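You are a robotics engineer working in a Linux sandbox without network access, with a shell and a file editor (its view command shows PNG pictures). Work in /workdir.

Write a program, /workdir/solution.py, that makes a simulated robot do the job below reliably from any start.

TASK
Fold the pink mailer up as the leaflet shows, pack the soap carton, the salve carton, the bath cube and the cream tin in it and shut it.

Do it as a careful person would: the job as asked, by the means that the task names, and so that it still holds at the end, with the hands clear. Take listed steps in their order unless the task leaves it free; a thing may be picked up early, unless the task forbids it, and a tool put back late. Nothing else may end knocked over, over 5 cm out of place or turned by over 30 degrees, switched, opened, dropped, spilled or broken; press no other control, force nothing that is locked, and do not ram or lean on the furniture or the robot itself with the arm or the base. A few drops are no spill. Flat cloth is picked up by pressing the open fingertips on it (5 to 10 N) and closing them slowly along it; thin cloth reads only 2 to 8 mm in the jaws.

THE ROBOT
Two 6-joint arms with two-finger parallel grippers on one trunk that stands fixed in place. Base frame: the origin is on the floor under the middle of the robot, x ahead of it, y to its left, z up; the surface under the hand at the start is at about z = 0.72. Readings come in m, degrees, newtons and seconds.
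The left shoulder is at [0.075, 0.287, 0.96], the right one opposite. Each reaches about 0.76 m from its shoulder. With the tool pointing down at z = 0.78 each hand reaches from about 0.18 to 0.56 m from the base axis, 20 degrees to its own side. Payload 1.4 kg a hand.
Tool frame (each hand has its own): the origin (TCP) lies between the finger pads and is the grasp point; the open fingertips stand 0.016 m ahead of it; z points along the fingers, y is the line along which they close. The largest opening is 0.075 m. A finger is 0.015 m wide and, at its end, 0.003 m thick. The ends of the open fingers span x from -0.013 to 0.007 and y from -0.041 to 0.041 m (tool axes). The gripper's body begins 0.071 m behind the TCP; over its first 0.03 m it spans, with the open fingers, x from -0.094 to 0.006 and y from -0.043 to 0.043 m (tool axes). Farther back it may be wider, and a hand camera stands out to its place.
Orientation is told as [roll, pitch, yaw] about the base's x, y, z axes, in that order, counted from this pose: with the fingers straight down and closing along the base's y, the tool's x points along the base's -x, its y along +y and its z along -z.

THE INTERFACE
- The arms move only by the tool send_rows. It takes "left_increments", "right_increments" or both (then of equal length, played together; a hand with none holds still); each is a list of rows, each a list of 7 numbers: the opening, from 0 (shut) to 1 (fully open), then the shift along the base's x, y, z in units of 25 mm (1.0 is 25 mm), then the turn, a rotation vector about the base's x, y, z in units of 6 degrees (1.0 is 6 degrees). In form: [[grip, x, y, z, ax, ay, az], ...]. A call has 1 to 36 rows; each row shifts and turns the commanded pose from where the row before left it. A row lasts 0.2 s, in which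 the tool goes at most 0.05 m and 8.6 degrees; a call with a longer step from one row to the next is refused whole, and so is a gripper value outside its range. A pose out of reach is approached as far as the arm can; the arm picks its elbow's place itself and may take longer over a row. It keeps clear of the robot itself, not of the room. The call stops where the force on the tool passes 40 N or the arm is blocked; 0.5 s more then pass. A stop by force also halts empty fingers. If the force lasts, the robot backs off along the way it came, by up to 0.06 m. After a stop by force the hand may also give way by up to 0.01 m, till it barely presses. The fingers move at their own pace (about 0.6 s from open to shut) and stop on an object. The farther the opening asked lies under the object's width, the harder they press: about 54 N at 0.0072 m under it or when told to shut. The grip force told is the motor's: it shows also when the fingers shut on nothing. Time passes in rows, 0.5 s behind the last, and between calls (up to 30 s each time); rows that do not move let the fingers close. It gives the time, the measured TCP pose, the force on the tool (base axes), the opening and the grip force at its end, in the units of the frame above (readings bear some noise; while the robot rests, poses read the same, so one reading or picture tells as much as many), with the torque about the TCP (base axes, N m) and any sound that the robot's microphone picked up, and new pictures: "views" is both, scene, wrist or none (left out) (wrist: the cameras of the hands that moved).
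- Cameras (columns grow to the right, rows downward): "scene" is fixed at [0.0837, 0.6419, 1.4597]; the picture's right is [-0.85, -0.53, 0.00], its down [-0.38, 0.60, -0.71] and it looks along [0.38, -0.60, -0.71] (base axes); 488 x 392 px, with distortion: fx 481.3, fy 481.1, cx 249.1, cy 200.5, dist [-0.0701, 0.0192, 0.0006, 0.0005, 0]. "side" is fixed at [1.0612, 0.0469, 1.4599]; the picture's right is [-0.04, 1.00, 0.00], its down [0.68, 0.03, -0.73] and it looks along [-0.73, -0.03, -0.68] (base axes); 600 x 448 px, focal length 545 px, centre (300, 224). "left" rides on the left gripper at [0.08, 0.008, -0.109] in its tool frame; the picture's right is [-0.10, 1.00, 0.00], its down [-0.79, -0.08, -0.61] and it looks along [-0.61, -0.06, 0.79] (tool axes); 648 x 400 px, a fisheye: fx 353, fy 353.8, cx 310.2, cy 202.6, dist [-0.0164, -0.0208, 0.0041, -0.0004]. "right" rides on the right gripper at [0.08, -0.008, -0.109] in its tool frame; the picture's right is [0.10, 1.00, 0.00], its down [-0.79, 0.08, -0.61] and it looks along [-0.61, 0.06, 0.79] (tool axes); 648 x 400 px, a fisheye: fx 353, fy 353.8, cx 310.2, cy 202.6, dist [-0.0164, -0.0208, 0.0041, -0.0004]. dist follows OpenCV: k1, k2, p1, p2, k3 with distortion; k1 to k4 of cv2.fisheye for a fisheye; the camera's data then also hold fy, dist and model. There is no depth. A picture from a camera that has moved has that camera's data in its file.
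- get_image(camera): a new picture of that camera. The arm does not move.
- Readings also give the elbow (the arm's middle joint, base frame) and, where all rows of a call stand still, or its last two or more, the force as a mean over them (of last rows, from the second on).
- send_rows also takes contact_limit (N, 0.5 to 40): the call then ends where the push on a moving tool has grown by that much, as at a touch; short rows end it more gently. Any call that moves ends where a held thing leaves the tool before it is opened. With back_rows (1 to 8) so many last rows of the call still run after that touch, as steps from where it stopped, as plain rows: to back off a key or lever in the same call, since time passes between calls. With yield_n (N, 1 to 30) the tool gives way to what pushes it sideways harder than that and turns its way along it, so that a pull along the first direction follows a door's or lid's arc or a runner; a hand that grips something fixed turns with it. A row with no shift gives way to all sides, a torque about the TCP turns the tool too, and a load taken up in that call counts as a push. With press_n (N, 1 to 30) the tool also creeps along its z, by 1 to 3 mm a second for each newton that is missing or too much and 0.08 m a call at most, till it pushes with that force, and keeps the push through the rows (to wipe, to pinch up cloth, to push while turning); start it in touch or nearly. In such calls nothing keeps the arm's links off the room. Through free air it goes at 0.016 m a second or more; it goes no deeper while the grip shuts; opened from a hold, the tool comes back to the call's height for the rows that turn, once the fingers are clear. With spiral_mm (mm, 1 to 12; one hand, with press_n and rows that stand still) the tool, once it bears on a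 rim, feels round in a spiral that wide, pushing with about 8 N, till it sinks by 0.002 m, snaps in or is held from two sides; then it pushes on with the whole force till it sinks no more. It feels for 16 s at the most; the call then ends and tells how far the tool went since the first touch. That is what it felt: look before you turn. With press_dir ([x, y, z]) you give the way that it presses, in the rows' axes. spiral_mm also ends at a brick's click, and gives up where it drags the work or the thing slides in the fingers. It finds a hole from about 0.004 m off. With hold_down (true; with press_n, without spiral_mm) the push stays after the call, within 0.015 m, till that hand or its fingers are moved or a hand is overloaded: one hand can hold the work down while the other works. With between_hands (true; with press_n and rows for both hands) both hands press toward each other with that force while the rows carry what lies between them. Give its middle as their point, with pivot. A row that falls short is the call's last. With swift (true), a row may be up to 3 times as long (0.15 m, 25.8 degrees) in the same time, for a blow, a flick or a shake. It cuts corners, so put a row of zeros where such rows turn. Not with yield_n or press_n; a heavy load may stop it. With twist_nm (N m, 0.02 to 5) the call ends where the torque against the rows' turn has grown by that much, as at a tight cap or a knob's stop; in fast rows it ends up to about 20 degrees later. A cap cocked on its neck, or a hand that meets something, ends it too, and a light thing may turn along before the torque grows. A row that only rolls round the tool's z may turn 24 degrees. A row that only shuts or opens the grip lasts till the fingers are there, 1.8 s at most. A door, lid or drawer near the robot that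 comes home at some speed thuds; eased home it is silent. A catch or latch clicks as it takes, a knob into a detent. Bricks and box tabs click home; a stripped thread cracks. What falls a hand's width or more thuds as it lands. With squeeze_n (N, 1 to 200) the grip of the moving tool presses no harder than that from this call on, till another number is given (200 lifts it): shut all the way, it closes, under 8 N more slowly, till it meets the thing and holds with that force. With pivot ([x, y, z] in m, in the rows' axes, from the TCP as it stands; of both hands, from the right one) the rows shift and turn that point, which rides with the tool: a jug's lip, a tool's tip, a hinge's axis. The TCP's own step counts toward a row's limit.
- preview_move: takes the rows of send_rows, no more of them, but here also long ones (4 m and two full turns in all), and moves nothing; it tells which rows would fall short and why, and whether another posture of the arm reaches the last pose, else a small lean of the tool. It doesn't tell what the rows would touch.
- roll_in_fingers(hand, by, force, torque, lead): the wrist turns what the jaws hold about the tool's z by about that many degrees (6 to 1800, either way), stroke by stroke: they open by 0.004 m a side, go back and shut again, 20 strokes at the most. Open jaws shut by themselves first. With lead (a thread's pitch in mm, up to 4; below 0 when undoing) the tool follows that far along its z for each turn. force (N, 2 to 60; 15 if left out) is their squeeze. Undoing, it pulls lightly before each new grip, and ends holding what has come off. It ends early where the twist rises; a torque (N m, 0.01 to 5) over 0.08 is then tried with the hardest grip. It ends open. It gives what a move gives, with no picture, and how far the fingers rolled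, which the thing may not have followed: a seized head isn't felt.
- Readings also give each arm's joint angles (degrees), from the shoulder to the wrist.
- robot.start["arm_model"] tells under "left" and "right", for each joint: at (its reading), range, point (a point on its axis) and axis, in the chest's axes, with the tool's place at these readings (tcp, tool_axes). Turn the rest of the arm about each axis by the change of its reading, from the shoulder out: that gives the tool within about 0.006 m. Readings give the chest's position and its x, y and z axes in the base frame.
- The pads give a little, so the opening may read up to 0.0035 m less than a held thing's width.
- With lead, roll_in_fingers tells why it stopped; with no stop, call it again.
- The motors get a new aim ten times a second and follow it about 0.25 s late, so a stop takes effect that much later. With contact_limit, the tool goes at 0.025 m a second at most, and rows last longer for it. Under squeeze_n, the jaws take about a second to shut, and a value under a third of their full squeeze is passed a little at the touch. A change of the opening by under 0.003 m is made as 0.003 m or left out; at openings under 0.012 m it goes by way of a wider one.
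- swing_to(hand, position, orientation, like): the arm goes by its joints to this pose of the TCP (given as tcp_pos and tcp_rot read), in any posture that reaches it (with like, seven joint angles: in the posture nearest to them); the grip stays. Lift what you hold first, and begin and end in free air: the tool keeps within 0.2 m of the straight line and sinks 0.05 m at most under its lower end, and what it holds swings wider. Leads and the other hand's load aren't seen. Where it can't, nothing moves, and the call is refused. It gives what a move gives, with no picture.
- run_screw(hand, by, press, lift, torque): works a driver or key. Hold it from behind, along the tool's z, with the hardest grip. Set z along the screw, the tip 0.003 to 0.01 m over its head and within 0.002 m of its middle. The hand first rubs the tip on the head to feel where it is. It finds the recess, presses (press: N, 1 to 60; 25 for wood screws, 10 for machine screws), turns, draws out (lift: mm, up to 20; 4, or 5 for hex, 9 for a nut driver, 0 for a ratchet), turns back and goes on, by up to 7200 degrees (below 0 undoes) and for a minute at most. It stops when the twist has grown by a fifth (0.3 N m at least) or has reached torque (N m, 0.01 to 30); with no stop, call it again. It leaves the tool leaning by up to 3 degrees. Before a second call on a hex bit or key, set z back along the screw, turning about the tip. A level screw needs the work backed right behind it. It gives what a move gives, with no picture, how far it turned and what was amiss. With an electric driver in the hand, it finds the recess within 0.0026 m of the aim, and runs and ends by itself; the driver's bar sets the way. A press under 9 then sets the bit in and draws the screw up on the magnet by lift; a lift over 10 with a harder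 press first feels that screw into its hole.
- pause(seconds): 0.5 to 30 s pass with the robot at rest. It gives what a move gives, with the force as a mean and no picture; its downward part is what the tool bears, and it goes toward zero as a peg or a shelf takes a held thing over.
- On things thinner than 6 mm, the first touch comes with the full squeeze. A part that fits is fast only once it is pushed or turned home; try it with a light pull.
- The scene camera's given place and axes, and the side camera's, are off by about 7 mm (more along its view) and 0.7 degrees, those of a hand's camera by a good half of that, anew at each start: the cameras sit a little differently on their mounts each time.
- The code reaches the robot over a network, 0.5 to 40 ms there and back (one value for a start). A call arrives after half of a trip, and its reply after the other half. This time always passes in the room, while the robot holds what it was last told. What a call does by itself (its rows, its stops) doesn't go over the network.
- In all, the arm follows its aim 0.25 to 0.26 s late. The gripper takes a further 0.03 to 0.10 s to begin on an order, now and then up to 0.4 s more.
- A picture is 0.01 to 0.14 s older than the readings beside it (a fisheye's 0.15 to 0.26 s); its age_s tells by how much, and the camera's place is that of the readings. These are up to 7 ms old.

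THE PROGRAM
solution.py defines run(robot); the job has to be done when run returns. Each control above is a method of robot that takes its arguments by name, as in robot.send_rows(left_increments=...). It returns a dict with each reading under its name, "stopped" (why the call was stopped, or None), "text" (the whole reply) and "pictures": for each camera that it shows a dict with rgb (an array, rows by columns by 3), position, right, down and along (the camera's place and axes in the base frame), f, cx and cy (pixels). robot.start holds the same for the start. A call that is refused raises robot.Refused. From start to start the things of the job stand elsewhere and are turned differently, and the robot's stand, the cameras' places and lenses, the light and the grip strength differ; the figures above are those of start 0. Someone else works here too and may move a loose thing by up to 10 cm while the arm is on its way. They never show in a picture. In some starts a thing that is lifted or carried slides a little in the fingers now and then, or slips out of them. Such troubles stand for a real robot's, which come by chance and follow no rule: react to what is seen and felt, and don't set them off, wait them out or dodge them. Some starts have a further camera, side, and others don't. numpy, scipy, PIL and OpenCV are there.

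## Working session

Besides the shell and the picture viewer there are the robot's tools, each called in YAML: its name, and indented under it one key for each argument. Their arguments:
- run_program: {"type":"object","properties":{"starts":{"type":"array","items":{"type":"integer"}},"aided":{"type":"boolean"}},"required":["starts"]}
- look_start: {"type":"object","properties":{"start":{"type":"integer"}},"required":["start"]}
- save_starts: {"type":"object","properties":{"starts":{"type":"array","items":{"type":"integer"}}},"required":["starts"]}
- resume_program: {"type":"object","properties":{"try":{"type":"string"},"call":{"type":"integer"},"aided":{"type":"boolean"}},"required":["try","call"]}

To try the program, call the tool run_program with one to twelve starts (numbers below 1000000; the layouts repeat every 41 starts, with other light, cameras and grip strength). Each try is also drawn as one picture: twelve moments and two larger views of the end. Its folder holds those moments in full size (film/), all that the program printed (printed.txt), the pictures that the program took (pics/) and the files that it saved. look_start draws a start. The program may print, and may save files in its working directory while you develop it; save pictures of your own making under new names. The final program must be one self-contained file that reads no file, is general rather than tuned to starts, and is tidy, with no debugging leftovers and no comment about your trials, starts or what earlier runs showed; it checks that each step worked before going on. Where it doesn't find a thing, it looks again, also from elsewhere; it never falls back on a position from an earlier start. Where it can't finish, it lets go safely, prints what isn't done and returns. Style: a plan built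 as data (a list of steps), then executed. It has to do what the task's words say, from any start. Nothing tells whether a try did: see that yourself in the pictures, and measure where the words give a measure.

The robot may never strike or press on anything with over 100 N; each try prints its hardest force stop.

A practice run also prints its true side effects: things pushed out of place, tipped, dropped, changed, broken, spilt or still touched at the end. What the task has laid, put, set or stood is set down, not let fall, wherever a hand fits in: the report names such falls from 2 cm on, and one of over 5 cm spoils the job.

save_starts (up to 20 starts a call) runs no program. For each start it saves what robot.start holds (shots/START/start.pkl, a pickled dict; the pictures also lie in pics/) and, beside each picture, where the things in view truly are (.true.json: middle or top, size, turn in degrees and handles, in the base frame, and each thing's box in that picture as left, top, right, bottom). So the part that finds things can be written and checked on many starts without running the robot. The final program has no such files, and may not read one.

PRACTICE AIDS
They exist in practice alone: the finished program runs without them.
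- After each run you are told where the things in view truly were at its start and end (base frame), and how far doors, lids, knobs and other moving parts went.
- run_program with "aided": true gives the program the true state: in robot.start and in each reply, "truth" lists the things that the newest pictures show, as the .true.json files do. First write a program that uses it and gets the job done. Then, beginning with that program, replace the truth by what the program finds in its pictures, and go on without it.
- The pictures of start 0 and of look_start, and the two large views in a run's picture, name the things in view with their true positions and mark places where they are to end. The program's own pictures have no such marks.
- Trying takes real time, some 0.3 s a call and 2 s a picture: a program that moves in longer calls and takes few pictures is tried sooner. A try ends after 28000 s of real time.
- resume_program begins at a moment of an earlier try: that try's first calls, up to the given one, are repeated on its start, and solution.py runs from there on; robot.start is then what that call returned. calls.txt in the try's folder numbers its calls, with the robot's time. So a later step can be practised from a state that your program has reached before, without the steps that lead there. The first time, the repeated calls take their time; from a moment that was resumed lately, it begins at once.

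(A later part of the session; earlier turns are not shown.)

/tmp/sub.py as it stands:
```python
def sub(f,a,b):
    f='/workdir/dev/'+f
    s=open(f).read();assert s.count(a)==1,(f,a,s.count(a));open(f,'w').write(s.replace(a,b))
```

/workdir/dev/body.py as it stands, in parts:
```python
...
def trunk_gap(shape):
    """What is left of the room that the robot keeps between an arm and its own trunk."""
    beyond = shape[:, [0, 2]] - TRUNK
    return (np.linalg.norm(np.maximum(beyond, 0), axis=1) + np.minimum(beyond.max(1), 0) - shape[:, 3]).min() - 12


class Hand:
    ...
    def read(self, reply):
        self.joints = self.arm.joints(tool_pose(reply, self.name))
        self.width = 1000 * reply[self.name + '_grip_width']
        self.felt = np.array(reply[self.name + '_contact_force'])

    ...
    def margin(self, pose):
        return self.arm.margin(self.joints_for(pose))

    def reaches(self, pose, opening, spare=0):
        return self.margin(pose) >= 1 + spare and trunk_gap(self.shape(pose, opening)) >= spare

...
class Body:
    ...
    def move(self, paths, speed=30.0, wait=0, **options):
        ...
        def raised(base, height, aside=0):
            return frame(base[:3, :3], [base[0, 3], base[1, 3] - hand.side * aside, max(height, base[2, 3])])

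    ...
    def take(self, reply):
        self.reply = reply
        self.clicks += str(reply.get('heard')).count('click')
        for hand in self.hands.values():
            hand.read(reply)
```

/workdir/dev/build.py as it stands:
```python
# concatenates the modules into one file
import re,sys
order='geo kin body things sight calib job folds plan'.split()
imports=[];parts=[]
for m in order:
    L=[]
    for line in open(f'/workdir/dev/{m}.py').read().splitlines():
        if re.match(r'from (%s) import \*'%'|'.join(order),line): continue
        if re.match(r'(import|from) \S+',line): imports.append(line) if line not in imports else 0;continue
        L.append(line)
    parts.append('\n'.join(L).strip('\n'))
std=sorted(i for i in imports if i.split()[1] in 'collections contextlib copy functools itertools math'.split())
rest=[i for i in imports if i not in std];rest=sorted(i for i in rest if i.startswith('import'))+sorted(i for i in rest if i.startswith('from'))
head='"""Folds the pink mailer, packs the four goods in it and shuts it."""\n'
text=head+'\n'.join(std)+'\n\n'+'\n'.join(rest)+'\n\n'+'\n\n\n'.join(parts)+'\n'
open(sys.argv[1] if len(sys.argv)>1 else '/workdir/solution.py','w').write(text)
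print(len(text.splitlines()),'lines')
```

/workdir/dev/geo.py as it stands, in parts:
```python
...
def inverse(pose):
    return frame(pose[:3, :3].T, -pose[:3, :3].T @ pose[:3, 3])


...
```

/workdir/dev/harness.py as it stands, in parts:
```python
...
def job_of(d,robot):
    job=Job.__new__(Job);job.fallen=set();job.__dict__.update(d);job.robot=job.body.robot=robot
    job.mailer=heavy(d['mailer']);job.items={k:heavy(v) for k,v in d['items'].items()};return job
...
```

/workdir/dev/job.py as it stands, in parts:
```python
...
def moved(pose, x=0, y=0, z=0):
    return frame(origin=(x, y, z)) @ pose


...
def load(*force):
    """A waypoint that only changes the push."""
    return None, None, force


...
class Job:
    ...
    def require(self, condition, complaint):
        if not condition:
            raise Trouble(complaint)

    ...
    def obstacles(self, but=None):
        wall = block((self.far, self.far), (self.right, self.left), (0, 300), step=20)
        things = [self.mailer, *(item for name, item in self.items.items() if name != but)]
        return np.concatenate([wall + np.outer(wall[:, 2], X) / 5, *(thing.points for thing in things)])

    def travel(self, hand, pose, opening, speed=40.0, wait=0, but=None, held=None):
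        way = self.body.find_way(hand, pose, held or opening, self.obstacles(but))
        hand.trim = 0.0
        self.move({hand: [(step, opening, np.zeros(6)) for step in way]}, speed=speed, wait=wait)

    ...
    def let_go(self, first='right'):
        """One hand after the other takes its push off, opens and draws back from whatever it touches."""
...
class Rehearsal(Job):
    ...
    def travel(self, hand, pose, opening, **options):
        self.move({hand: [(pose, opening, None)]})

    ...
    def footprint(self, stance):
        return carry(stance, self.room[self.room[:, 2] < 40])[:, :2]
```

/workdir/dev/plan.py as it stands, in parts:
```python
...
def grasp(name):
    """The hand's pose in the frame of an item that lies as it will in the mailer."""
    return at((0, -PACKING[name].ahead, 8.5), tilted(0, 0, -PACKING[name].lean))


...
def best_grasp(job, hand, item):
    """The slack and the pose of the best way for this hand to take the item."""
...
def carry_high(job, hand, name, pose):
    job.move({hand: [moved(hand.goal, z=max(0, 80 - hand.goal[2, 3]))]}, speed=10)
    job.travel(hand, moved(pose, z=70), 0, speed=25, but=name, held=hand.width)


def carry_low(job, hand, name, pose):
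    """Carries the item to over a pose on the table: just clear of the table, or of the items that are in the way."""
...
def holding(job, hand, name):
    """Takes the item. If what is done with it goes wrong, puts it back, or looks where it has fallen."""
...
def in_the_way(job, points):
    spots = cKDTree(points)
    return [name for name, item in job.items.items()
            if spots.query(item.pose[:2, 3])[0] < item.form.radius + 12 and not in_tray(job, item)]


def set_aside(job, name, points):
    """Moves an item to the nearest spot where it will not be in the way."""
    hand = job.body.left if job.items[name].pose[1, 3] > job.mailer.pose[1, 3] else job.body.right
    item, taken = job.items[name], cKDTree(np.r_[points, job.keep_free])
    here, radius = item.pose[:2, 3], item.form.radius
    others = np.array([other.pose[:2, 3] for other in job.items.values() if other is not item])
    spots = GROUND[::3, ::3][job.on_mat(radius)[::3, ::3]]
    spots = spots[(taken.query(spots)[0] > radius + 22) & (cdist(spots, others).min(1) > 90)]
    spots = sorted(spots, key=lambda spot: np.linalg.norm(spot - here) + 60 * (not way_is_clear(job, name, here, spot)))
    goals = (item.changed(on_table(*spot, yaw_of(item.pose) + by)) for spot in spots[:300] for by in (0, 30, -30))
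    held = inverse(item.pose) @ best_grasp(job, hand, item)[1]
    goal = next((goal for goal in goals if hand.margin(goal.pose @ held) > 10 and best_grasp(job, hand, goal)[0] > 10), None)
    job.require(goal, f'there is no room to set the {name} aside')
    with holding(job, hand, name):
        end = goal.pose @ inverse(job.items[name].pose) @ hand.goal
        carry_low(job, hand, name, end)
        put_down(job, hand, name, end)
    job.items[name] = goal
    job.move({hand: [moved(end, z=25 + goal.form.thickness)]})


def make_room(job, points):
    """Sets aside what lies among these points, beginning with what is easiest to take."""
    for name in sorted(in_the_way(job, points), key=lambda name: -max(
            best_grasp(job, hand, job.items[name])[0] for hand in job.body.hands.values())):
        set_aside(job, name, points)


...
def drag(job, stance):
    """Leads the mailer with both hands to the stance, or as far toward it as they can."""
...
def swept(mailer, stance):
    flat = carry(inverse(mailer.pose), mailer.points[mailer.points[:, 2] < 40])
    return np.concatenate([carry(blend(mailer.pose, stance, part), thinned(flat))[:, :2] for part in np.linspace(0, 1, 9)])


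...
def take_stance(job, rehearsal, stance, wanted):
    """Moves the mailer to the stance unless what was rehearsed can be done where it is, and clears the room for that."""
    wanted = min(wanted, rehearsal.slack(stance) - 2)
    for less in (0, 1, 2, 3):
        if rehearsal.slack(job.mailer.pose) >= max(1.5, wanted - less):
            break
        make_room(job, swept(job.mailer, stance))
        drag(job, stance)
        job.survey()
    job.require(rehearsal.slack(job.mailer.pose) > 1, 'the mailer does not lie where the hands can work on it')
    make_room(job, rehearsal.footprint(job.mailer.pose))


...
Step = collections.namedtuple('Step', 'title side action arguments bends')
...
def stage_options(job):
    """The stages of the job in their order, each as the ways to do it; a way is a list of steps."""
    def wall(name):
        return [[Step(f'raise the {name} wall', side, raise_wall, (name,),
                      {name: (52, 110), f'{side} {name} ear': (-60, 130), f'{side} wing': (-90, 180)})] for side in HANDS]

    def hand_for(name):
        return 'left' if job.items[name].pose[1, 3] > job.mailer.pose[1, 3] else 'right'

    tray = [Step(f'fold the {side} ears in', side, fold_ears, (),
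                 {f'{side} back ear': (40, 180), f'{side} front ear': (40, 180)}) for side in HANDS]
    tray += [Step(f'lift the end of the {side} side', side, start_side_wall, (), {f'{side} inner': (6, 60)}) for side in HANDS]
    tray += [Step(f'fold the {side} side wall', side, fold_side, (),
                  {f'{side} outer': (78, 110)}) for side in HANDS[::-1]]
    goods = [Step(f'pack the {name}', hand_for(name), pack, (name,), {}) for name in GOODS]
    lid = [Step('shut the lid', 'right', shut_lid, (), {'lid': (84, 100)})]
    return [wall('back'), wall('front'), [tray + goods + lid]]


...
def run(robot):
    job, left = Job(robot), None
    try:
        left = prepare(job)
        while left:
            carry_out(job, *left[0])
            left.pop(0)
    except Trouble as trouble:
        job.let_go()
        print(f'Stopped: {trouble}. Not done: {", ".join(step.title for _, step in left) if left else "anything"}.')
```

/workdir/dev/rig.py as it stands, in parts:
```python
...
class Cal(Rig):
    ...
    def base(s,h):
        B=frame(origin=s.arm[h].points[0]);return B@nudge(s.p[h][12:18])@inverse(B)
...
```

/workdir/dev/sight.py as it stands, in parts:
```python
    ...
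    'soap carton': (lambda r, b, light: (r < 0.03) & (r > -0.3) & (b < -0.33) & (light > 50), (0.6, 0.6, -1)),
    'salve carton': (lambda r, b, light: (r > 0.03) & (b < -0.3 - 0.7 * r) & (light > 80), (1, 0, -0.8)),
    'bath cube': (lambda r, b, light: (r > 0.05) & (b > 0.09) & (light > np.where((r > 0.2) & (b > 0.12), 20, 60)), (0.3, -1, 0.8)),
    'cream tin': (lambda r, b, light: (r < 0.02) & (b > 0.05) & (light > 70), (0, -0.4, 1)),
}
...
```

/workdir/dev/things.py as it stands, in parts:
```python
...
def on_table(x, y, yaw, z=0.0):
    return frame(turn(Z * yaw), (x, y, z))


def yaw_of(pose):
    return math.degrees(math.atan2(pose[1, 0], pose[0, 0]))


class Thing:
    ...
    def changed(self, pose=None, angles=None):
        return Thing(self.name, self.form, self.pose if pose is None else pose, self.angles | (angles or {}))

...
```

```bash
cd /workdir/runs; grep -v '^    ' 119_start24/out.txt | cut -c1-170 | sed -n 1,40p; for d in 119_*; do echo $d; grep -v '^[ \[]' $d/out.txt | cut -c1-150 | tail -n +2; done
```

```text
bearings 51 93 [266.  21. -66.] [-0.5 -8.9 -0.1] table 200.0 625.0 -495.0 610.0 ['scene', 'side']
  items [257. 344. 114.][ 2.3  0.6 -0.7] [ 255. -215.   68.][-1.5 -1.5  0.5] [346. 380.  68.][ 2.4 -1.7  0.1] [ 369. -273.    0.][-0.2 -2.7 11.1]
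  plan [310.  -3. -78.] left [342. -31. -55.] right [418. -27. -91.] left
[0] call 51 t 93 real 203: raise the back wall (left)
  51 drag [310.  -3. -78.]
  56 look r at [266.  21. -66.] moved [-0.4 -0.2  0. ] ERR [-0.4 -0.2  0. ]
  62 look lr at [307.  -2. -77.] moved [ 1.4 -1.2 -0.2] ERR [ 0.6 -0.9  0.1]
  71 look lr at [306.  -1. -77.] moved [-0.8  0.5  0. ] ERR [-0.2 -0.4  0.1]
  71 set_aside soap carton
  75 find soap 1v [-347.   30. -168.]f0 ERR[ 2.2 -0.1  0.1] z10
  93 find soap 4v [-348.   29. -170.]f0 ERR[ 1.7  2.2 -2.1] z10
  93 find salv 4v [197. -99. 146.]f0 ERR[-1.8 -1.5  0.6] z10
  93 find bath 4v [-365.  124.  144.]f0 ERR[ 2.   0.4 -1.4] z11
  93 find crea 4v [279.  -1.  77.]f0 ERR[-0.9 -3.  11.1] z9
raise the back wall: the left hand cannot reach [266. 507.  80.]
  105 look lr at [306.  -1. -77.] moved [0.1 0.6 0. ] ERR [-0.1  0.2  0.1] back -0(-0) LBear -0(0) Lwing 0(0)
  105 set_aside soap carton
  109 find soap 1v [-345.   29. -169.]f0 ERR[ 1.9  0.2 -0.6] z10
  127 find soap 4v [-346.   26. -171.]f0 ERR[ 2.1  2.1 -1.6] z10
  127 find salv 4v [197. -99. 146.]f0 ERR[-1.7 -1.5  0.9] z10
  127 find bath 4v [-364.  124.  144.]f0 ERR[ 2.   0.3 -0.7] z11
  127 find crea 4v [279.  -1.  77.]f0 ERR[-0.8 -2.9 11.1] z9
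raise the back wall: the left hand cannot reach [265. 493.  79.]
  139 look lr at [307.  -1. -77.] moved [ 0.2 -0.3 -0. ] ERR [ 0.1 -0.1  0.1] back -0(-0) LBear 0(0) Lwing 0(0)
STOPPED could not raise the back wall
end [0] call 139 t 262 real 463 cpu 41 pics 61
119_start0
shut the lid: the lid is at 52 degrees
shut the lid: the right hand cannot reach [415. -91.  79.]
STOPPED could not shut the lid
end [12] call 869 t 1175 real 2572 cpu 89 pics 490
119_start12
lift the end of the left side: the left inner is at 5 degrees
end [13] call 868 t 1248 real 2677 cpu 95 pics 477
119_start13
shut the lid: the mailer is not seen well
Traceback (most recent call last):
numpy._core._exceptions._ArrayMemoryError: Unable to allocate 143. PiB for an array with shape (20187479865429568,) and data type float64
end [12] call 855 t 1215 real 2622 cpu 103 pics 476
119_start21
shut the lid: the mailer is not seen well
shut the lid: there is no place for the right hand to watch from
STOPPED could not shut the lid
end [12] call 817 t 1160 real 2641 cpu 98 pics 455
119_start24
raise the back wall: the left hand cannot reach [266. 507.  80.]
raise the back wall: the left hand cannot reach [265. 493.  79.]
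STOPPED could not raise the back wall
end [0] call 139 t 262 real 463 cpu 41 pics 61
119_start30
fold the right side wall: the tabs do not click
shut the lid: the lid is at 82 degrees
shut the lid: the right hand cannot reach [322. -89.  39.]
STOPPED could not shut the lid
end [12] call 912 t 1309 real 2879 cpu 95 pics 495
119_start33
end [13] call 781 t 1153 real 2557 cpu 106 pics 430
119_start37
shut the lid: the lid is at 82 degrees
shut the lid: the left hand cannot reach [324. 112.  39.]
STOPPED could not shut the lid
end [12] call 844 t 1206 real 2687 cpu 89 pics 464
119_start7
fold the left ears in: the right hand cannot reach [ 523. -195.   52.]
fold the left ears in: the right hand cannot reach [ 524. -195.   52.]
STOPPED could not fold the left ears in
end [2] call 269 t 505 real 965 cpu 64 pics 133
119_start9
fold the right side wall: a move was stopped: stopped in row 11 (right hand): the force on the tool passed its limit at 46 N (the readings are from af
fold the right side wall: the mailer is not seen well
STOPPED could not fold the right side wall
end [6] call 362 t 704 real 1445 cpu 66 pics 156
```

```bash
cd /workdir/dev; cat an.py things.py; cat > /tmp/t.py <<'E'
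from an import *
S=pickle.load(open('/workdir/runs/119_start7/state_02.pkl','rb'))
job=job_of(S['job'],None)
print(job.near,job.far)
for tag in ('before','after'):
    it=job.items['cream tin'];hand=job.body.right
    things=cKDTree(job.obstacles(but=it.name))
    for angle in range(90,450,it.form.period):
        pose=it.pose@on_table(0,0,angle,0)@grasp(it.name)
        m=(hand.margin(pose),hand.margin(moved(pose,z=45)))
        if min(m)>-99:
            shape=hand.shape(pose,it.form.width+16)
            print(angle,np.round(m),round(trunk_gap(shape)),round((things.query(shape[:,:3])[0]-shape[:,3]).min()))
    print(tag,best_grasp(job,hand,it)[0])
    job.mailer=job.mailer.changed(on_table(422,-30,-94))
    job.items['salve carton']=job.items['salve carton'].changed(job.mailer.pose@on_table(362,30,165))
E
python3 - < /tmp/t.py
```

```text
# analysis helpers
from harness import *
import harness as H,glob
def run_dir(n,s): return glob.glob(f'/workdir/runs/{n:03d}_start{s}')[0]
def load_log(n,s): return pickle.load(open(run_dir(n,s)+'/log.pkl','rb'))
def load_state(n,s,i):
    S=pickle.load(open(run_dir(n,s)+f'/state_{i:02d}.pkl','rb'));H.G[:]=S['G']
    class R: start={'pictures':S['lenses']};Refused=RuntimeError
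    return job_of(S['job'],R),S
def local(job,e,name,M=None):
    h=job.body.hands[name];h.read(e);M=e['M'] if M is None else M;m=np.diag([h.side,1,1,1])
    return m@inverse(M)@h.pose@np.diag([1,h.side,1,1]),m@inverse(M)@e['goal'][name][0]@np.diag([1,h.side,1,1])
def trace(n,s,a,b,i=0):
    job,S=load_state(n,s,i)
    for e in load_log(n,s):
        if a<=e['n']<=b and e['call']=='send_rows':
            o=f"{e['n']} {e['where'].split('/')[-1]}"
            for name in HANDS:
                if name+'_increments' in e['args']:
                    p,g=local(job,e,name);o+=f" {name[0]} {p[:3,3]} off {(p-g)[:3,3]} w {e[name+'_grip_width']*1000:.1f}"
            print(o)
PARTS=list(BLANK.parts)
def label(hand,opening,i):
    n=len(hand_shape(2*round(float(opening)/2),hand.side));hs=hand_shape(2*round(float(opening)/2),hand.side)
    if i>=n: return ['upper','fore','wrist','yoke','link'][sum(int(i-n>=k) for k in (8,17,18,19))]
    return str(hs[i].round().astype(int).tolist())
def clearances(hand,pose,opening,thing,skip=(),top=3,arm=True):
    if arm: s=hand.shape(pose,opening)
    else: hs=hand_shape(2*round(float(opening)/2),hand.side);s=np.c_[carry(pose,hs[:,:3]),hs[:,3]]
    out=[((s[:,2]-s[:,3]).min(),'table',label(hand,opening,(s[:,2]-s[:,3]).argmin()))]
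    for k,name in enumerate(PARTS):
        if name in skip: continue
        d=cKDTree(thing.points[BLANK.cloud_part==k]).query(s[:,:3])[0]-s[:,3]-1.4;out.append((d.min(),short(name),label(hand,opening,d.argmin())))
    return ' '.join(f'{b}:{a:.0f}{c}' for a,b,c in sorted(out)[:top])
from geo import *

# ---------------------------------------------------------------- the things
# The mailer's frame: the origin is on the table under the middle of the bottom,
# x points to its right side, y to its back, z up.

CARD = 2.7


def mirrored(half):
    return half + [(-x, y) for x, y in reversed(half) if x]


def arc(x, y, radius, begin, end, count=5):
    return [(x + radius * math.cos(a), y + radius * math.sin(a)) for a in np.radians(np.linspace(begin, end, count))]


def die_cut():
    """Panels as name: (parent, point of the crease, its axis, outline in the flat blank)."""
    panels = {
        'bottom': (None, (0, 0), Z, mirrored([(98.3, -54), (98.3, 54)])),
        'front': ('bottom', (0, -54), -X, mirrored(arc(0, -112, 11, 90, 0) + [(95, -112), (95, -54)])),
        'back': ('bottom', (0, 54), X, mirrored([(95, 54), (95, 111.7)])),
        'lid': ('back', (0, 111.7), X, mirrored([(87, 111.7), (87, 216.2)])),
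        'tuck': ('lid', (0, 216.2), X, mirrored([(82, 216.2)] + arc(64, 249.3, 18, 0, 90))),
    }
    ear = [(95, 57), (145, 57), (145, 96), (120, 110), (95, 110)]
    wing = [(87, 115), (103, 119), (118, 131), (130, 147.5), (136, 161), (136, 192), (87, 211)]
    inner = [(163, 51), (219.7, 50), (219.7, 39), (222.3, 37), (222.3, 20), (219.7, 18)]
    inner += [(x, -y) for x, y in reversed(inner)]
    for side, s in (('right ', 1), ('left ', -1)):
        def own(points, sy=1):
            return [(s * x, sy * y) for x, y in points]
        panels.update({
            side + 'front ear': ('front', (s * 95, 0), -s * Y, own(ear, -1)),
            side + 'back ear': ('back', (s * 95, 0), -s * Y, own(ear)),
            side + 'outer': ('bottom', (s * 98.3, 0), -s * Y,
                             own([(98.3, -55.3), (156.3, -55.3), (156.3, 55.3), (98.3, 55.3)])),
            side + 'top': (side + 'outer', (s * 156.3, 0), -s * Y, own([(156.3, -51), (163, -51), (163, 51), (156.3, 51)])),
            side + 'inner': (side + 'top', (s * 163, 0), -s * Y, own(inner)),
            side + 'wing': ('lid', (s * 87, 0), -s * Y, own(wing)),
        })
    return panels


def round_about(outline, step):
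    """Evenly spaced points along an outline, and its direction at each."""
    corners, points, along = np.array(outline, float), [], []
    for a, b in zip(corners, np.roll(corners, -1, 0)):
        count = max(1, round(np.linalg.norm(b - a) / step))
        points += [a + (b - a) * index / count for index in range(count)]
        along += [(b - a) / count] * count
    return np.array(points), np.array(along)


def lifted(points, height):
    return np.c_[points, np.full(len(points), height)]


class Form:
    """Hinged slabs of one thickness, with points on their rims, round their faces and all over them."""

    def __init__(self, parts, thickness):
        self.parts, self.thickness = parts, thickness
        rims, self.faces, clouds = [], [], []
        for index, (_, _, _, outline) in enumerate(parts.values()):
            ring, along = round_about(outline, 5.0)
            for height in (0, thickness):
                rims.append(np.c_[lifted(ring + along / 2, height), lifted(unit(along), 0),
                                  lifted(np.full(len(ring), thickness - 2 * height), index)])
            layers = np.linspace(0, thickness, 3 + int(thickness / 2))
            self.faces += [(index, lifted(round_about(outline, 12.0)[0], height)) for height in layers]
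            rims += [np.array([[*corner, height, *Z, 0, index]]) for corner in outline for height in layers[2:-2:2]]
            contour = np.array(outline, np.float32)
            inner = [(x, y) for x in np.arange(ring[:, 0].min() + 3, ring[:, 0].max(), 7.0)
                     for y in np.arange(ring[:, 1].min() + 3, ring[:, 1].max(), 7.0)
                     if cv2.pointPolygonTest(contour, (x, y), False) > 0]
            clouds.append(lifted(lifted(np.r_[inner, ring], thickness - CARD / 2), index))
        rims, clouds = np.concatenate(rims), np.concatenate(clouds)
        self.rim, self.along, self.across, self.rim_part = rims[:, :3], rims[:, 3:6], rims[:, 6], rims[:, 7].astype(int)
        self.cloud, self.cloud_part = clouds[:, :3], clouds[:, 3].astype(int)
        self.loops = np.concatenate([loop for _, loop in self.faces])
        self.loop_part = np.concatenate([[index] * len(loop) for index, loop in self.faces])
        self.loop_ends = np.cumsum([len(loop) for _, loop in self.faces])[:-1]
        self.creases = list(parts)[1:]
        self.carries = np.array([[crease in self.line(name) for crease in self.creases] for name in parts], bool)

    def line(self, name):
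        """A part and all that it hangs on."""
        return [name] + self.line(self.parts[name][0]) if name else []

    def poses(self, angles):
        """The motion of each part out of the flat form."""
        poses = {}
        for name, (parent, point, axis, _) in self.parts.items():
            poses[name] = poses[parent] @ about((*point, CARD / 2), axis * angles.get(name, 0)) if parent else np.eye(4)
        return poses


BLANK = Form(die_cut(), CARD)


def solid(length, width, height):
    """A block, or with no width a round tin."""
    outline = mirrored([(length / 2, -width / 2), (length / 2, width / 2)]) if width else arc(0, 0, length / 2, 15, 360, 24)
    form = Form({'body': (None, (0, 0), Z, outline)}, height)
    form.width, form.radius = width or length, math.hypot(length, width) / 2
    form.period = 15 if not width else 90 if width == length else 180
    return form


def on_table(x, y, yaw, z=0.0):
    return frame(turn(Z * yaw), (x, y, z))


def yaw_of(pose):
    return math.degrees(math.atan2(pose[1, 0], pose[0, 0]))


class Thing:
    """Where a thing is thought to be, and how far its creases are bent."""

    def __init__(self, name, form, pose, angles=None):
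        self.name, self.form, self.pose = name, form, pose
        self.angles = dict.fromkeys(form.creases, 0.0) | (angles or {})

    def changed(self, pose=None, angles=None):
        return Thing(self.name, self.form, self.pose if pose is None else pose, self.angles | (angles or {}))

    def part_poses(self):
        return self.pose @ np.array(list(self.form.poses(self.angles).values()))

    def place(self, points, parts):
        poses = self.part_poses[parts]
        return np.einsum('nij,nj->ni', poses[:, :3, :3], points) + poses[:, :3, 3]

    def points(self):
        return self.place(self.form.cloud, self.form.cloud_part)
350.0 780.0
90 [-53. -90.] 61 76Traceback (most recent call last):
  File "<stdin>", line 12, in <module>
  File "/workdir/dev/body.py", line 117, in shape
    tool, points, axes = self.arm.chain(self.joints_for(pose) + self.offsets)
                                        ~~~~~~~~~~~~~~~~~~~~~~^~~~~~~~~~~~~~
TypeError: unsupported operand type(s) for +: 'NoneType' and 'float'
```

```bash
cd /workdir/dev; cat kin.py | sed -n 1,70p; cat > /tmp/t.py <<'E'
from an import *
S=pickle.load(open('/workdir/runs/119_start7/state_02.pkl','rb'))
job=job_of(S['job'],None)
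print(job.near,job.far)
for tag in ('before','after'):
    it=job.items['cream tin'];hand=job.body.right
    things=cKDTree(job.obstacles(but=it.name))
    for angle in range(90,450,it.form.period):
        pose=it.pose@on_table(0,0,angle,0)@grasp(it.name)
        m=(hand.margin(pose),hand.margin(moved(pose,z=45)))
        if m[0]>-20:
            shape=hand.shape(pose,it.form.width+16)
            print(angle,np.round(m),round(trunk_gap(shape)),round((things.query(shape[:,:3])[0]-shape[:,3]).min()))
    print(tag,best_grasp(job,hand,it)[0])
    job.mailer=job.mailer.changed(on_table(422,-30,-94))
    job.items['salve carton']=job.items['salve carton'].changed(job.mailer.pose@on_table(362,30,165))
E
python3 - < /tmp/t.py
```

```text
from geo import *

# ---------------------------------------------------------------- the arms


class Arm:
    """Kinematics of one arm, from the model that the robot gives."""

    def __init__(self, model, chest):
        moving = [i for i, (low, high) in enumerate(model['range']) if high > low]
        self.moving = moving
        self.limits = np.array(model['range'], float)[moving]
        self.axes = unit(np.array(model['axis'], float)[moving])
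        self.points = 1000 * (np.array(model['point'], float)[moving] + chest)
        self.home = np.array(model['at'], float)[moving]
        u, _, vt = np.linalg.svd(np.array(model['tool_axes'], float).T)
        self.tool = frame(u @ vt, 1000 * (np.array(model['tcp'], float) + chest))
        base, shoulder, elbow, wrist, yoke, flange = self.points
        centre = flange + self.axes[5] * ((yoke - flange) @ self.axes[5])
        self.centre = carry(inverse(self.tool), centre)
        self.lengths = [np.linalg.norm(b - a) for a, b in ((shoulder, elbow), (elbow, wrist), (wrist, centre))]
        self.offset = np.linalg.norm((shoulder - base)[:2])
        self.zero = np.zeros(6)
        self.zero = self.home - self.joints(self.tool)

    def chain(self, joints):
        """The tool's pose, and each joint's point and axis."""
        motion, points, axes = np.eye(4), [], []
        for point, axis, angle in zip(self.points, self.axes, joints - self.home):
            points.append(carry(motion, point))
            axes.append(motion[:3, :3] @ axis)
            motion = motion @ about(point, axis * angle)
        return motion @ self.tool, np.array(points), np.array(axes)

    def joints(self, pose):
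        """Joint angles for a tool pose; None where the arm is too short."""
        upper, fore, link = self.lengths
        centre = carry(pose, self.centre) - [*self.points[0, :2], self.points[1, 2]]
        heading = math.atan2(centre[1], centre[0])
        out = np.array([math.cos(heading), math.sin(heading), 0.0])
        across = np.array([-out[1], out[0], 0.0])
        along = pose[:3, 2]
        pitch = math.atan2(along @ out, along[2]) % (2 * math.pi)
        r = centre @ out - self.offset - link * math.sin(pitch)
        h = centre[2] - link * math.cos(pitch)
        cosine = (r * r + h * h - upper ** 2 - fore ** 2) / (2 * upper * fore)
        if abs(cosine) > 1:
            return None
        bend = math.acos(cosine)
        lift = math.atan2(r, h) - math.atan2(fore * math.sin(bend), upper + fore * math.cos(bend))
        hinge = out * math.cos(pitch) - Z * math.sin(pitch)
        side = self.axes[0, 2]
        angles = [side * heading, lift, bend, pitch - lift - bend, -side * math.asin(along @ across),
                  side * math.atan2(-pose[:3, 1] @ hinge, pose[:3, 0] @ hinge)]
        return np.degrees(angles) + self.zero

    def margin(self, joints):
        """How many degrees the joints keep from their limits, or steps of 2 mm the arm from its full length."""
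        if joints is None:
            return -90.0
        spare = sum(self.lengths[:2]) * (1 - math.cos(math.radians(joints[2] - self.zero[2]) / 2))
        return min(*(joints - self.limits[:, 0]), *(self.limits[:, 1] - joints), spare / 2)


def tool_pose(reading, hand):
    rotation = Rotation.from_euler('xyz', reading[hand + '_tcp_rot'], degrees=True).as_matrix()
    return frame(rotation @ DOWN, 1000 * np.array(reading[hand + '_tcp_pos']))
350.0 780.0
150 [-17. -17.] 61 87
165 [-3. -3.] 61 86
180 [13. 13.] 61 66
195 [26. 23.] 61 39
210 [33. 30.] 61 19
225 [39. 37.] 61 23
240 [45. 42.] 61 51
255 [49. 47.] 61 69
270 [51. 49.] 61 67
285 [52. 50.] 61 67
300 [51. 49.] 61 68
315 [48. 46.] 61 79
330 [44. 41.] 61 75
345 [38. 35.] 61 74
360 [31. 28.] 61 76
375 [21. 21.] 61 82
390 [5. 5.] 61 86
405 [-11. -11.] 61 86
before 30
150 [-17. -17.] 61 -4
165 [-3. -3.] 61 -5
180 [13. 13.] 61 -9
195 [26. 23.] 61 -6
210 [33. 30.] 61 -6
225 [39. 37.] 61 -6
240 [45. 42.] 61 -6
255 [49. 47.] 61 -6
270 [51. 49.] 61 -5
285 [52. 50.] 61 -5
300 [51. 49.] 61 -4
315 [48. 46.] 61 -4
330 [44. 41.] 61 -3
345 [38. 35.] 61 -3
360 [31. 28.] 61 -3
375 [21. 21.] 61 -11
390 [5. 5.] 61 -12
405 [-11. -11.] 61 -8
after -2.5324761507649214
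```

```bash
cd /workdir/dev; cat /tmp/sub.py; cat > /tmp/e.py <<'E'
exec(open('/tmp/sub.py').read())
sub('plan.py','''    job.move({hand: [moved(hand.goal, z=max(0, 80 - hand.goal[2, 3]))]}, speed=10)
    job.travel(hand, moved(pose, z=70), 0, speed=25, but=name, held=hand.width)
''','''    def raised(base):
        options = [moved(base, z=max(0, height - base[2, 3])) for height in (80, 66, 53)]
        return next((option for option in options if hand.reaches(option, 0, 1)), options[-1])

    job.move({hand: [raised(hand.goal)]}, speed=10)
    job.travel(hand, raised(pose), 0, speed=25, but=name, held=hand.width)
''')
sub('plan.py','''def set_aside(job, name, points):
    """Moves an item to the nearest spot where it will not be in the way."""
    hand = job.body.left if job.items[name].pose[1, 3] > job.mailer.pose[1, 3] else job.body.right
    item, taken = job.items[name], cKDTree(np.r_[points, job.keep_free])
''','''def hand_for(job, name):
    return job.body.left if job.items[name].pose[1, 3] > job.mailer.pose[1, 3] else job.body.right


def free_places(job, name, points):
    """The item as it might lie clear of these points and of all room that the job needs, the nearest first."""
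    item, taken = job.items[name], cKDTree(np.r_[points, job.keep_free])
''')
sub('plan.py','''    goals = (item.changed(on_table(*spot, yaw_of(item.pose) + by)) for spot in spots[:300] for by in (0, 30, -30))
    held = inverse(item.pose) @ best_grasp(job, hand, item)[1]
    goal = next((goal for goal in goals if hand.margin(goal.pose @ held) > 10 and best_grasp(job, hand, goal)[0] > 10), None)
    job.require(goal, f'there is no room to set the {name} aside')
    with holding(job, hand, name):
        end = goal.pose @ inverse(job.items[name].pose) @ hand.goal
        carry_low(job, hand, name, end)
''','''    return (item.changed(on_table(*spot, yaw_of(item.pose) + by)) for spot in spots[:300] for by in (0, 30, -30, 60, -60))


def set_aside(job, name, points):
    """Moves an item to the nearest spot where it will not be in the way and can be taken again."""
    hand = hand_for(job, name)
    with holding(job, hand, name):
        held = inverse(job.items[name].pose) @ hand.goal
        goal = next((goal for goal in free_places(job, name, points)
                     if all(hand.reaches(moved(goal.pose @ held, z=z), 0, 6) for z in (0, 50))
                     and best_grasp(job, hand, goal)[0] > 10), None)
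        job.require(goal, f'there is no room to set the {name} aside')
        end = goal.pose @ held
        carry_low(job, hand, name, end)
''')
sub('plan.py','''        make_room(job, swept(job.mailer, stance))
        drag(job, stance)
''','''        make_room(job, swept(job.mailer, stance))
        make_room(job, rehearsal.footprint(stance), least=8)
        drag(job, stance)
''')
sub('plan.py','''def make_room(job, points):
    """Sets aside what lies among these points, beginning with what is easiest to take."""
    for name in sorted(in_the_way(job, points), key=lambda name: -max(
            best_grasp(job, hand, job.items[name])[0] for hand in job.body.hands.values())):
        set_aside(job, name, points)
''','''def make_room(job, points, least=-math.inf):
    """Sets aside what lies among these points and can be taken with that much slack, beginning with the easiest."""
    def slack(name):
        return best_grasp(job, hand_for(job, name), job.items[name])[0]

    for name in sorted(in_the_way(job, points), key=slack, reverse=True):
        if slack(name) > least:
            set_aside(job, name, points)
''')
sub('plan.py','''    def hand_for(name):
        return 'left' if job.items[name].pose[1, 3] > job.mailer.pose[1, 3] else 'right'

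''','')
sub('plan.py',"hand_for(name), pack","hand_for(job, name).name, pack")
sub('plan.py','''    except Trouble as trouble:
        job.let_go()
        print(f'Stopped''','''    except Exception as trouble:
        job.let_go()
        print(f'Stopped''')
sub('plan.py',"lid = [Step('shut the lid', 'right', shut_lid, (), {'lid': (84, 100)})]",
 "lid = [Step('shut the lid', 'right', shut_lid, (), {'lid': (86, 100)})]")
sub('build.py',"itertools math'","itertools math re'")
E
python3 /tmp/e.py; grep -n "^import\|^from" geo.py sight.py calib.py; sed -n 1,400p sight.py
```

```text
def sub(f,a,b):
    f='/workdir/dev/'+f
    s=open(f).read();assert s.count(a)==1,(f,a,s.count(a));open(f,'w').write(s.replace(a,b))
geo.py:1:import collections
geo.py:2:import contextlib
geo.py:3:import copy
geo.py:4:import functools
geo.py:5:import itertools
geo.py:6:import math
geo.py:7:import re
geo.py:8:import cv2
geo.py:9:import numpy as np
geo.py:10:from scipy.spatial.transform import Rotation
sight.py:1:from things import *
calib.py:1:from sight import *
calib.py:2:from body import *
calib.py:3:from scipy.optimize import least_squares
from things import *

# ---------------------------------------------------------------- seeing
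# Colours are told by red = log(R / G), blue = log(B / G) and the brightest channel;
# for the goods, the camera's cast is first taken out by means of the green mat.

COLOURS = {
    'mailer': (lambda r, b, light: (r > 0.11) & (b > -0.1 - 0.15 * r) & (b < 0.1) & (light > np.where(r > 0.33, 48, 75)), (1, -1, 0)),
    'mat': (lambda r, b, light: (r < -0.04) & (b < -0.06) & (b > -0.31) & (light > 30), None),
    'soap carton': (lambda r, b, light: (r < 0.03) & (r > -0.3) & (b < -0.33) & (light > 50), (0.6, 0.6, -1)),
    'salve carton': (lambda r, b, light: (r > 0.03) & (b < -0.3 - 0.7 * r) & (light > 80), (1, 0, -0.8)),
    'bath cube': (lambda r, b, light: (r > 0.05) & (b > 0.09) & (light > np.where((r > 0.2) & (b > 0.12), 20, 60)), (0.3, -1, 0.8)),
    'cream tin': (lambda r, b, light: (r < 0.02) & (b > 0.05) & (light > 70), (0, -0.4, 1)),
}
GOODS = tuple(COLOURS)[2:]
MAT_TINT = (-0.14, -0.19)


class View:
    """A picture, its camera's pose in the world and how well that is known (mm, degrees)."""

    def __init__(self, picture, pose, doubt, balls=(), hand=None):
        self.picture, self.pose, self.doubt, self.hand, self.screen = picture, pose, doubt, hand, None
        self.grain = 1.25 * max(pose[2, 3], 150) / picture['f']
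        self.rgb = picture['rgb'].astype(np.float32)
        soft = cv2.GaussianBlur(self.rgb, (0, 0), 0.8)
        logs, light = np.log(soft + 6), soft.max(-1)
        tint = np.stack([logs[..., 0] - logs[..., 1], logs[..., 2] - logs[..., 1]])
        self.masks = {name: COLOURS[name][0](*tint, light) for name in ('mailer', 'mat')}
        mat = self.masks['mat'] & (light > 60)
        if mat.sum() > 3000:
            tint -= (np.median(tint[:, mat], axis=1) - MAT_TINT)[:, None, None]
        self.masks.update({name: COLOURS[name][0](*tint, light) for name in GOODS})
        robot = (light < 85).astype(np.uint8)
        for *centre, radius in balls:
            far = np.linalg.norm(centre - pose[:3, 3])
            if (centre - pose[:3, 3]) @ pose[:3, 2] > 0.4 * far:
                cv2.circle(robot, self.pixels(centre).astype(int).tolist(), int(picture['f'] * (radius + 14) / far), 1, -1)
        self.robot, self.glare, self.known = robot > 0, soft.min(-1) > 200, {}

    def corrected(self, by):
        view = copy.copy(self)
        view.pose = shifted(self.pose, by)
        return view

    def pixels(self, points):
        return project(self.picture, self.pose, points)

    def evidence(self, name):
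        """1 where a thing shows, -1 where it does not, 0 where something may hide it."""
        if name not in self.known:
            hidden = self.robot & ~self.masks['mat'] | np.any([self.masks[other] for other in GOODS], 0)
            if name in GOODS:
                hidden |= self.glare | (self.screen is not None and self.draw(self.screen, backs=True) > 0)
            self.known[name] = np.where(self.masks[name], 1, np.where(hidden, 0, -1)).astype(np.float32)
        return self.known[name]

    def draw(self, thing, backs=False):
        """The thing's silhouette; with backs, only of the panels that turn their outside to the camera."""
        mask = np.zeros(self.rgb.shape[:2], np.uint8)
        form, poses = thing.form, thing.part_poses
        corners = np.round(16 * self.pixels(thing.place(form.loops, form.loop_part))).astype(np.int32)
        for (part, _), loop in zip(form.faces, np.split(corners, form.loop_ends)):
            if not backs or (self.pose - poses[part])[:3, 3] @ poses[part, :3, 2] < 0:
                cv2.fillPoly(mask, [loop], 255, shift=4)
        return mask

    def agreement(self, thing):
        """The areas (square mm) in the thing's outline that show it, and that show something else."""
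        inside = self.evidence(thing.name)[self.draw(thing) > 0]
        return self.grain ** 2 * np.array([np.count_nonzero(inside > 0), np.count_nonzero(inside < 0)])

    def match_edges(self, thing, reach):
        """The rim points on the thing's outline, its normals there, and the pixels where the picture has that edge."""
        form = thing.form
        rim = thing.place(form.rim, form.rim_part)
        spots = self.pixels(rim)
        along = unit(self.pixels(thing.place(form.rim + form.along, form.rim_part)) - spots)
        normals = np.c_[along[:, 1], -along[:, 0]]
        ahead, behind, far_ahead, far_behind = sample(
            self.draw(thing), spots + np.array([1.5, -1.5, 4, -4])[:, None, None] * normals, 128)
        normals[ahead > behind] *= -1
        twins = self.pixels(thing.place(form.rim + np.outer(form.across, Z), form.rim_part))
        keep = np.flatnonzero((np.minimum(ahead, behind) < 60) & (np.maximum(ahead, behind) > 200)
                              & (np.minimum(far_ahead, far_behind) < 30) & (((twins - spots) * normals).sum(1) <= 0))
        if not len(keep):
            return keep, rim[keep], normals[keep], spots[keep]
        steps = np.arange(-reach - 3, reach + 3.1, 0.5)
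        line = spots[keep, None] + steps[:, None] * normals[keep, None]
        signal = sample(self.rgb @ np.array(COLOURS[thing.name][1], np.float32), line)
        shows = sample(self.evidence(thing.name), line)
        drop = np.where((shows[:, :-12] > 0.5) & (shows[:, 12:] < -0.5), signal[:, 4:-8] - signal[:, 8:-4], 0)
        steps, rows = steps[6:-6], np.arange(len(keep))
        best = (np.minimum(drop, 0.2 * drop + 24) / (1 + (steps / reach) ** 2)).argmax(1)
        window = np.clip(best[:, None] + np.arange(-3, 4), 0, len(steps) - 1)
        weights = np.maximum(drop[rows[:, None], window] - 0.5 * drop[rows, best][:, None], 0) + 1e-9
        found = spots[keep] + ((weights * steps[window]).sum(1) / weights.sum(1))[:, None] * normals[keep]
        strong = drop[rows, best] > 10
        return keep[strong], rim[keep[strong]], normals[keep[strong]], found[strong]

    def equations(self, thing, reach):
        """How far the outline is off at each edge point, and how that changes with the thing and with the camera."""
        reach = max(3, round(reach / self.grain))
        index, points, normals, found = self.match_edges(thing, reach)
        spots, form = self.pixels(points), thing.form
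        slope = np.stack([((self.pixels(points + 0.1 * axis) - spots) * normals).sum(1) / 0.1 for axis in (X, Y, Z)], 1)

        def turning(centre):
            return np.radians(np.cross(points - centre, slope))

        columns = [slope[:, 0], slope[:, 1], turning(thing.pose[:3, 3])[:, 2]]
        for number, crease in enumerate(form.creases):
            (_, point, axis, _), pose = form.parts[crease], thing.part_poses[number + 1]
            columns.append(turning(carry(pose, (*point, CARD / 2))) @ pose[:3, :3] @ axis
                           * form.carries[form.rim_part[index], number])
        misses = ((found - spots) * normals).sum(1)
        weights = 0.7 / np.sqrt(1 + (5 * misses / reach) ** 2) / max(1.0, reach / 8)
        return (weights[:, None] * np.stack(columns, 1), -weights[:, None] * np.c_[slope, turning(self.pose[:3, 3])],
                weights * misses)


def shifted(pose, six):
    """A pose moved along and turned about the world's axes, round its own origin."""
    return frame(turn(six[3:]) @ pose[:3, :3], pose[:3, 3] + six[:3])


def fit(thing, views, doubt, reaches):
    """Fits a thing's outline to the pictures, within the doubts on its x, y, yaw and creases and on the cameras.

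    Gives the thing, each camera's correction, and the inverse covariance of all that.
    """
    count = len(doubt)
    prior = 1 / np.concatenate([doubt] + [np.repeat(view.doubt, 3) for view in views]) ** 2
    change, now = np.zeros(len(prior)), thing
    for reach in reaches:
        normal, pull = np.diag(prior), -prior * change
        for number, view in enumerate(views):
            own = np.r_[:count, count + 6 * number:count + 6 * number + 6]
            by_thing, by_camera, misses = view.corrected(change[own[count:]]).equations(now, reach)
            slopes = np.c_[by_thing, by_camera]
            normal[np.ix_(own, own)] += slopes.T @ slopes
            pull[own] += slopes.T @ misses
        change += np.linalg.solve(normal, pull)
        now = thing.changed(shifted(thing.pose, np.r_[change[:2], 0, 0, 0, change[2]]),
                            {name: thing.angles[name] + by for name, by in zip(thing.form.creases, change[3:count])})
    return now, change[count:].reshape(-1, 6), normal


def agreement(thing, views):
    return sum(view.agreement(thing) for view in views)


def merit(thing, views):
    return agreement(thing, views) @ [1, -1] / len(views)


CELL = 5.0
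GROUND = np.stack(np.meshgrid(np.arange(100, 900, CELL), np.arange(-650, 650, CELL), indexing='ij'), -1)


def from_above(views, image, height):
    """Each view's image laid out on the level plane at that height."""
    plane = np.dstack([GROUND, np.full(GROUND.shape[:2], height)])
    return np.array([sample(image(view), view.pixels(plane)) for view in views])


def search(thing, views, yaws, allowed=1.0):
    """The thing at the place on the table where the pictures show most of it."""
    local = carry(inverse(thing.pose), thing.points)
    base = thing.pose[2, 3]
    levels = np.round(local[:, 2] / 20) * 20
    layers = {level: from_above(views, lambda view: view.evidence(thing.name), base + level).sum(0)
              for level in np.unique(levels)}
    if thing.name in GOODS:
        layers = {level: layer - 0.7 * cv2.blur(layer, (19, 19)) for level, layer in layers.items()}
    half, best = int(np.hypot(*local[:, :2].T).max() / CELL) + 1, []
    for yaw in yaws:
        cells = np.round(carry(on_table(0, 0, yaw), local)[:, :2] / CELL).astype(int) + half
        score = 0
        for level, layer in layers.items():
            kernel = np.zeros((2 * half + 1, 2 * half + 1), np.float32)
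            np.add.at(kernel, tuple(cells[levels == level].T), 1)
            score = score + cv2.filter2D(layer, -1, kernel, borderType=cv2.BORDER_CONSTANT)
        score = np.where(allowed, score, -1e9)
        best.append((score.max(), yaw, *GROUND[np.unravel_index(score.argmax(), score.shape)]))
    _, yaw, x, y = max(best)
    return thing.changed(on_table(x, y, yaw, base))


def near(point, radius):
    return np.linalg.norm(GROUND - point[:2], axis=-1) < radius


def try_angles(thing, views, loose):
    """The thing with the loose creases bent, up to their limits, as suits the pictures best; in doubt they stay."""
    for crease, most in loose.items():
        options = [thing] + [thing.changed(angles={crease: angle}) for angle in range(-10, min(most, 130) + 1, 10)]
        thing = max(options, key=lambda option: merit(option, views) - 60 * (option is not options[0])
                    - abs(option.angles[crease] - options[0].angles[crease]))
    return thing


def follow(expected, views, loose):
    """Fits the mailer near where it is expected, or anywhere if it is not there. Gives it and the cameras' corrections."""
    doubt = [12, 12, 5] + [25 if crease in loose else 3 for crease in BLANK.creases]

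    def settle(guess, rounds):
        guess = fit(guess, views, np.minimum(doubt, 12), (20, 14, 10))[0]
        for _ in range(rounds):
            guess = try_angles(guess, views, loose)
        guess = guess.changed(angles={name: angle for name, angle in expected.angles.items() if name not in loose})
        return fit(guess, views, doubt, (14, 10, 7, 5, 4, 3, 3))[:2]

    found = settle(expected, 1)
    right, wrong = agreement(found[0], views)
    if wrong > 0.06 * right:
        yaws = yaw_of(expected.pose) + np.arange(-60, 61, 5)
        guesses = search(expected, views, yaws, near(expected.pose[:3, 3], 150)), try_angles(expected, views, loose)
        best = max((settle(guess, 2) for guess in guesses), key=lambda result: merit(result[0], views))
        if merit(best[0], views) > merit(found[0], views) + 0.02 * right / len(views):
            return best
    return found


# Each item's forms: as it should lie, and fallen on its side.
FORMS = {
    'soap carton': (solid(62, 42, 20), solid(62, 20, 42)),
    'salve carton': (solid(68, 22, 20),),
    'bath cube': (solid(36, 36, 22), solid(36, 22, 36)),
    'cream tin': (solid(44, 0, 19), solid(40, 19, 42)),
}


def find_item(name, forms, views, allowed):
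    """The item, in that of its forms which suits, where the pictures show it within that part of the table; or None."""
    found = []
    for form in forms:
        item = search(Thing(name, form, np.eye(4)), views, range(0, form.period, 15), allowed)
        item, corrections, _ = fit(item, views, [10, 10, 15 if form.period > 15 else 0.01], (10, 7, 5, 4, 3, 3))
        areas = np.array([view.corrected(by).agreement(item) for view, by in zip(views, corrections)])
        shown = (areas[:, 0] > 250) & (areas[:, 0] > areas[:, 1])
        missed = (areas[:, 1] > 500) & (areas[:, 1] > 4 * areas[:, 0])
        if shown.sum() > missed.sum():
            found.append((areas.sum(0) @ [1, -1] * (1.1 if form is FORMS[name][0] else 1), item))
    return max(found, key=lambda option: option[0])[1] if found else None


def map_table(views, blank):
    """The mat's near edge, where the free room behind the blank ends, and the mat's right and left edge."""
    mat = from_above(views, lambda view: view.masks['mat'].astype(np.float32), 0).sum(0) > 0.5
    free = mat.astype(np.uint8)
    for x, y in np.round((blank.points[:, :2] - GROUND[0, 0]) / CELL).astype(int):
        cv2.circle(free, (int(y), int(x)), 3, 1, -1)
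    labels = cv2.connectedComponents(cv2.morphologyEx(free, cv2.MORPH_OPEN, np.ones((5, 5))))[1]
    row, column = np.round((blank.pose[:2, 3] - GROUND[0, 0]) / CELL).astype(int)
    free = labels == labels[row, column]
    xs, ys, mat = GROUND[:, 0, 0], GROUND[0, :, 1], mat & free
    begins = np.percentile(xs[mat.argmax(0)][mat.any(0)], 30)
    right, left = ys[mat.sum(0) > 20][[0, -1]]
    free = cv2.morphologyEx(free.astype(np.uint8), cv2.MORPH_CLOSE, np.ones((15, 15)))
    free[-1] = 0
    ends = xs[row + free[row:].argmin(0)][np.abs(ys - blank.pose[1, 3]) < 160]
    return begins, np.percentile(ends, 25), right, left
```

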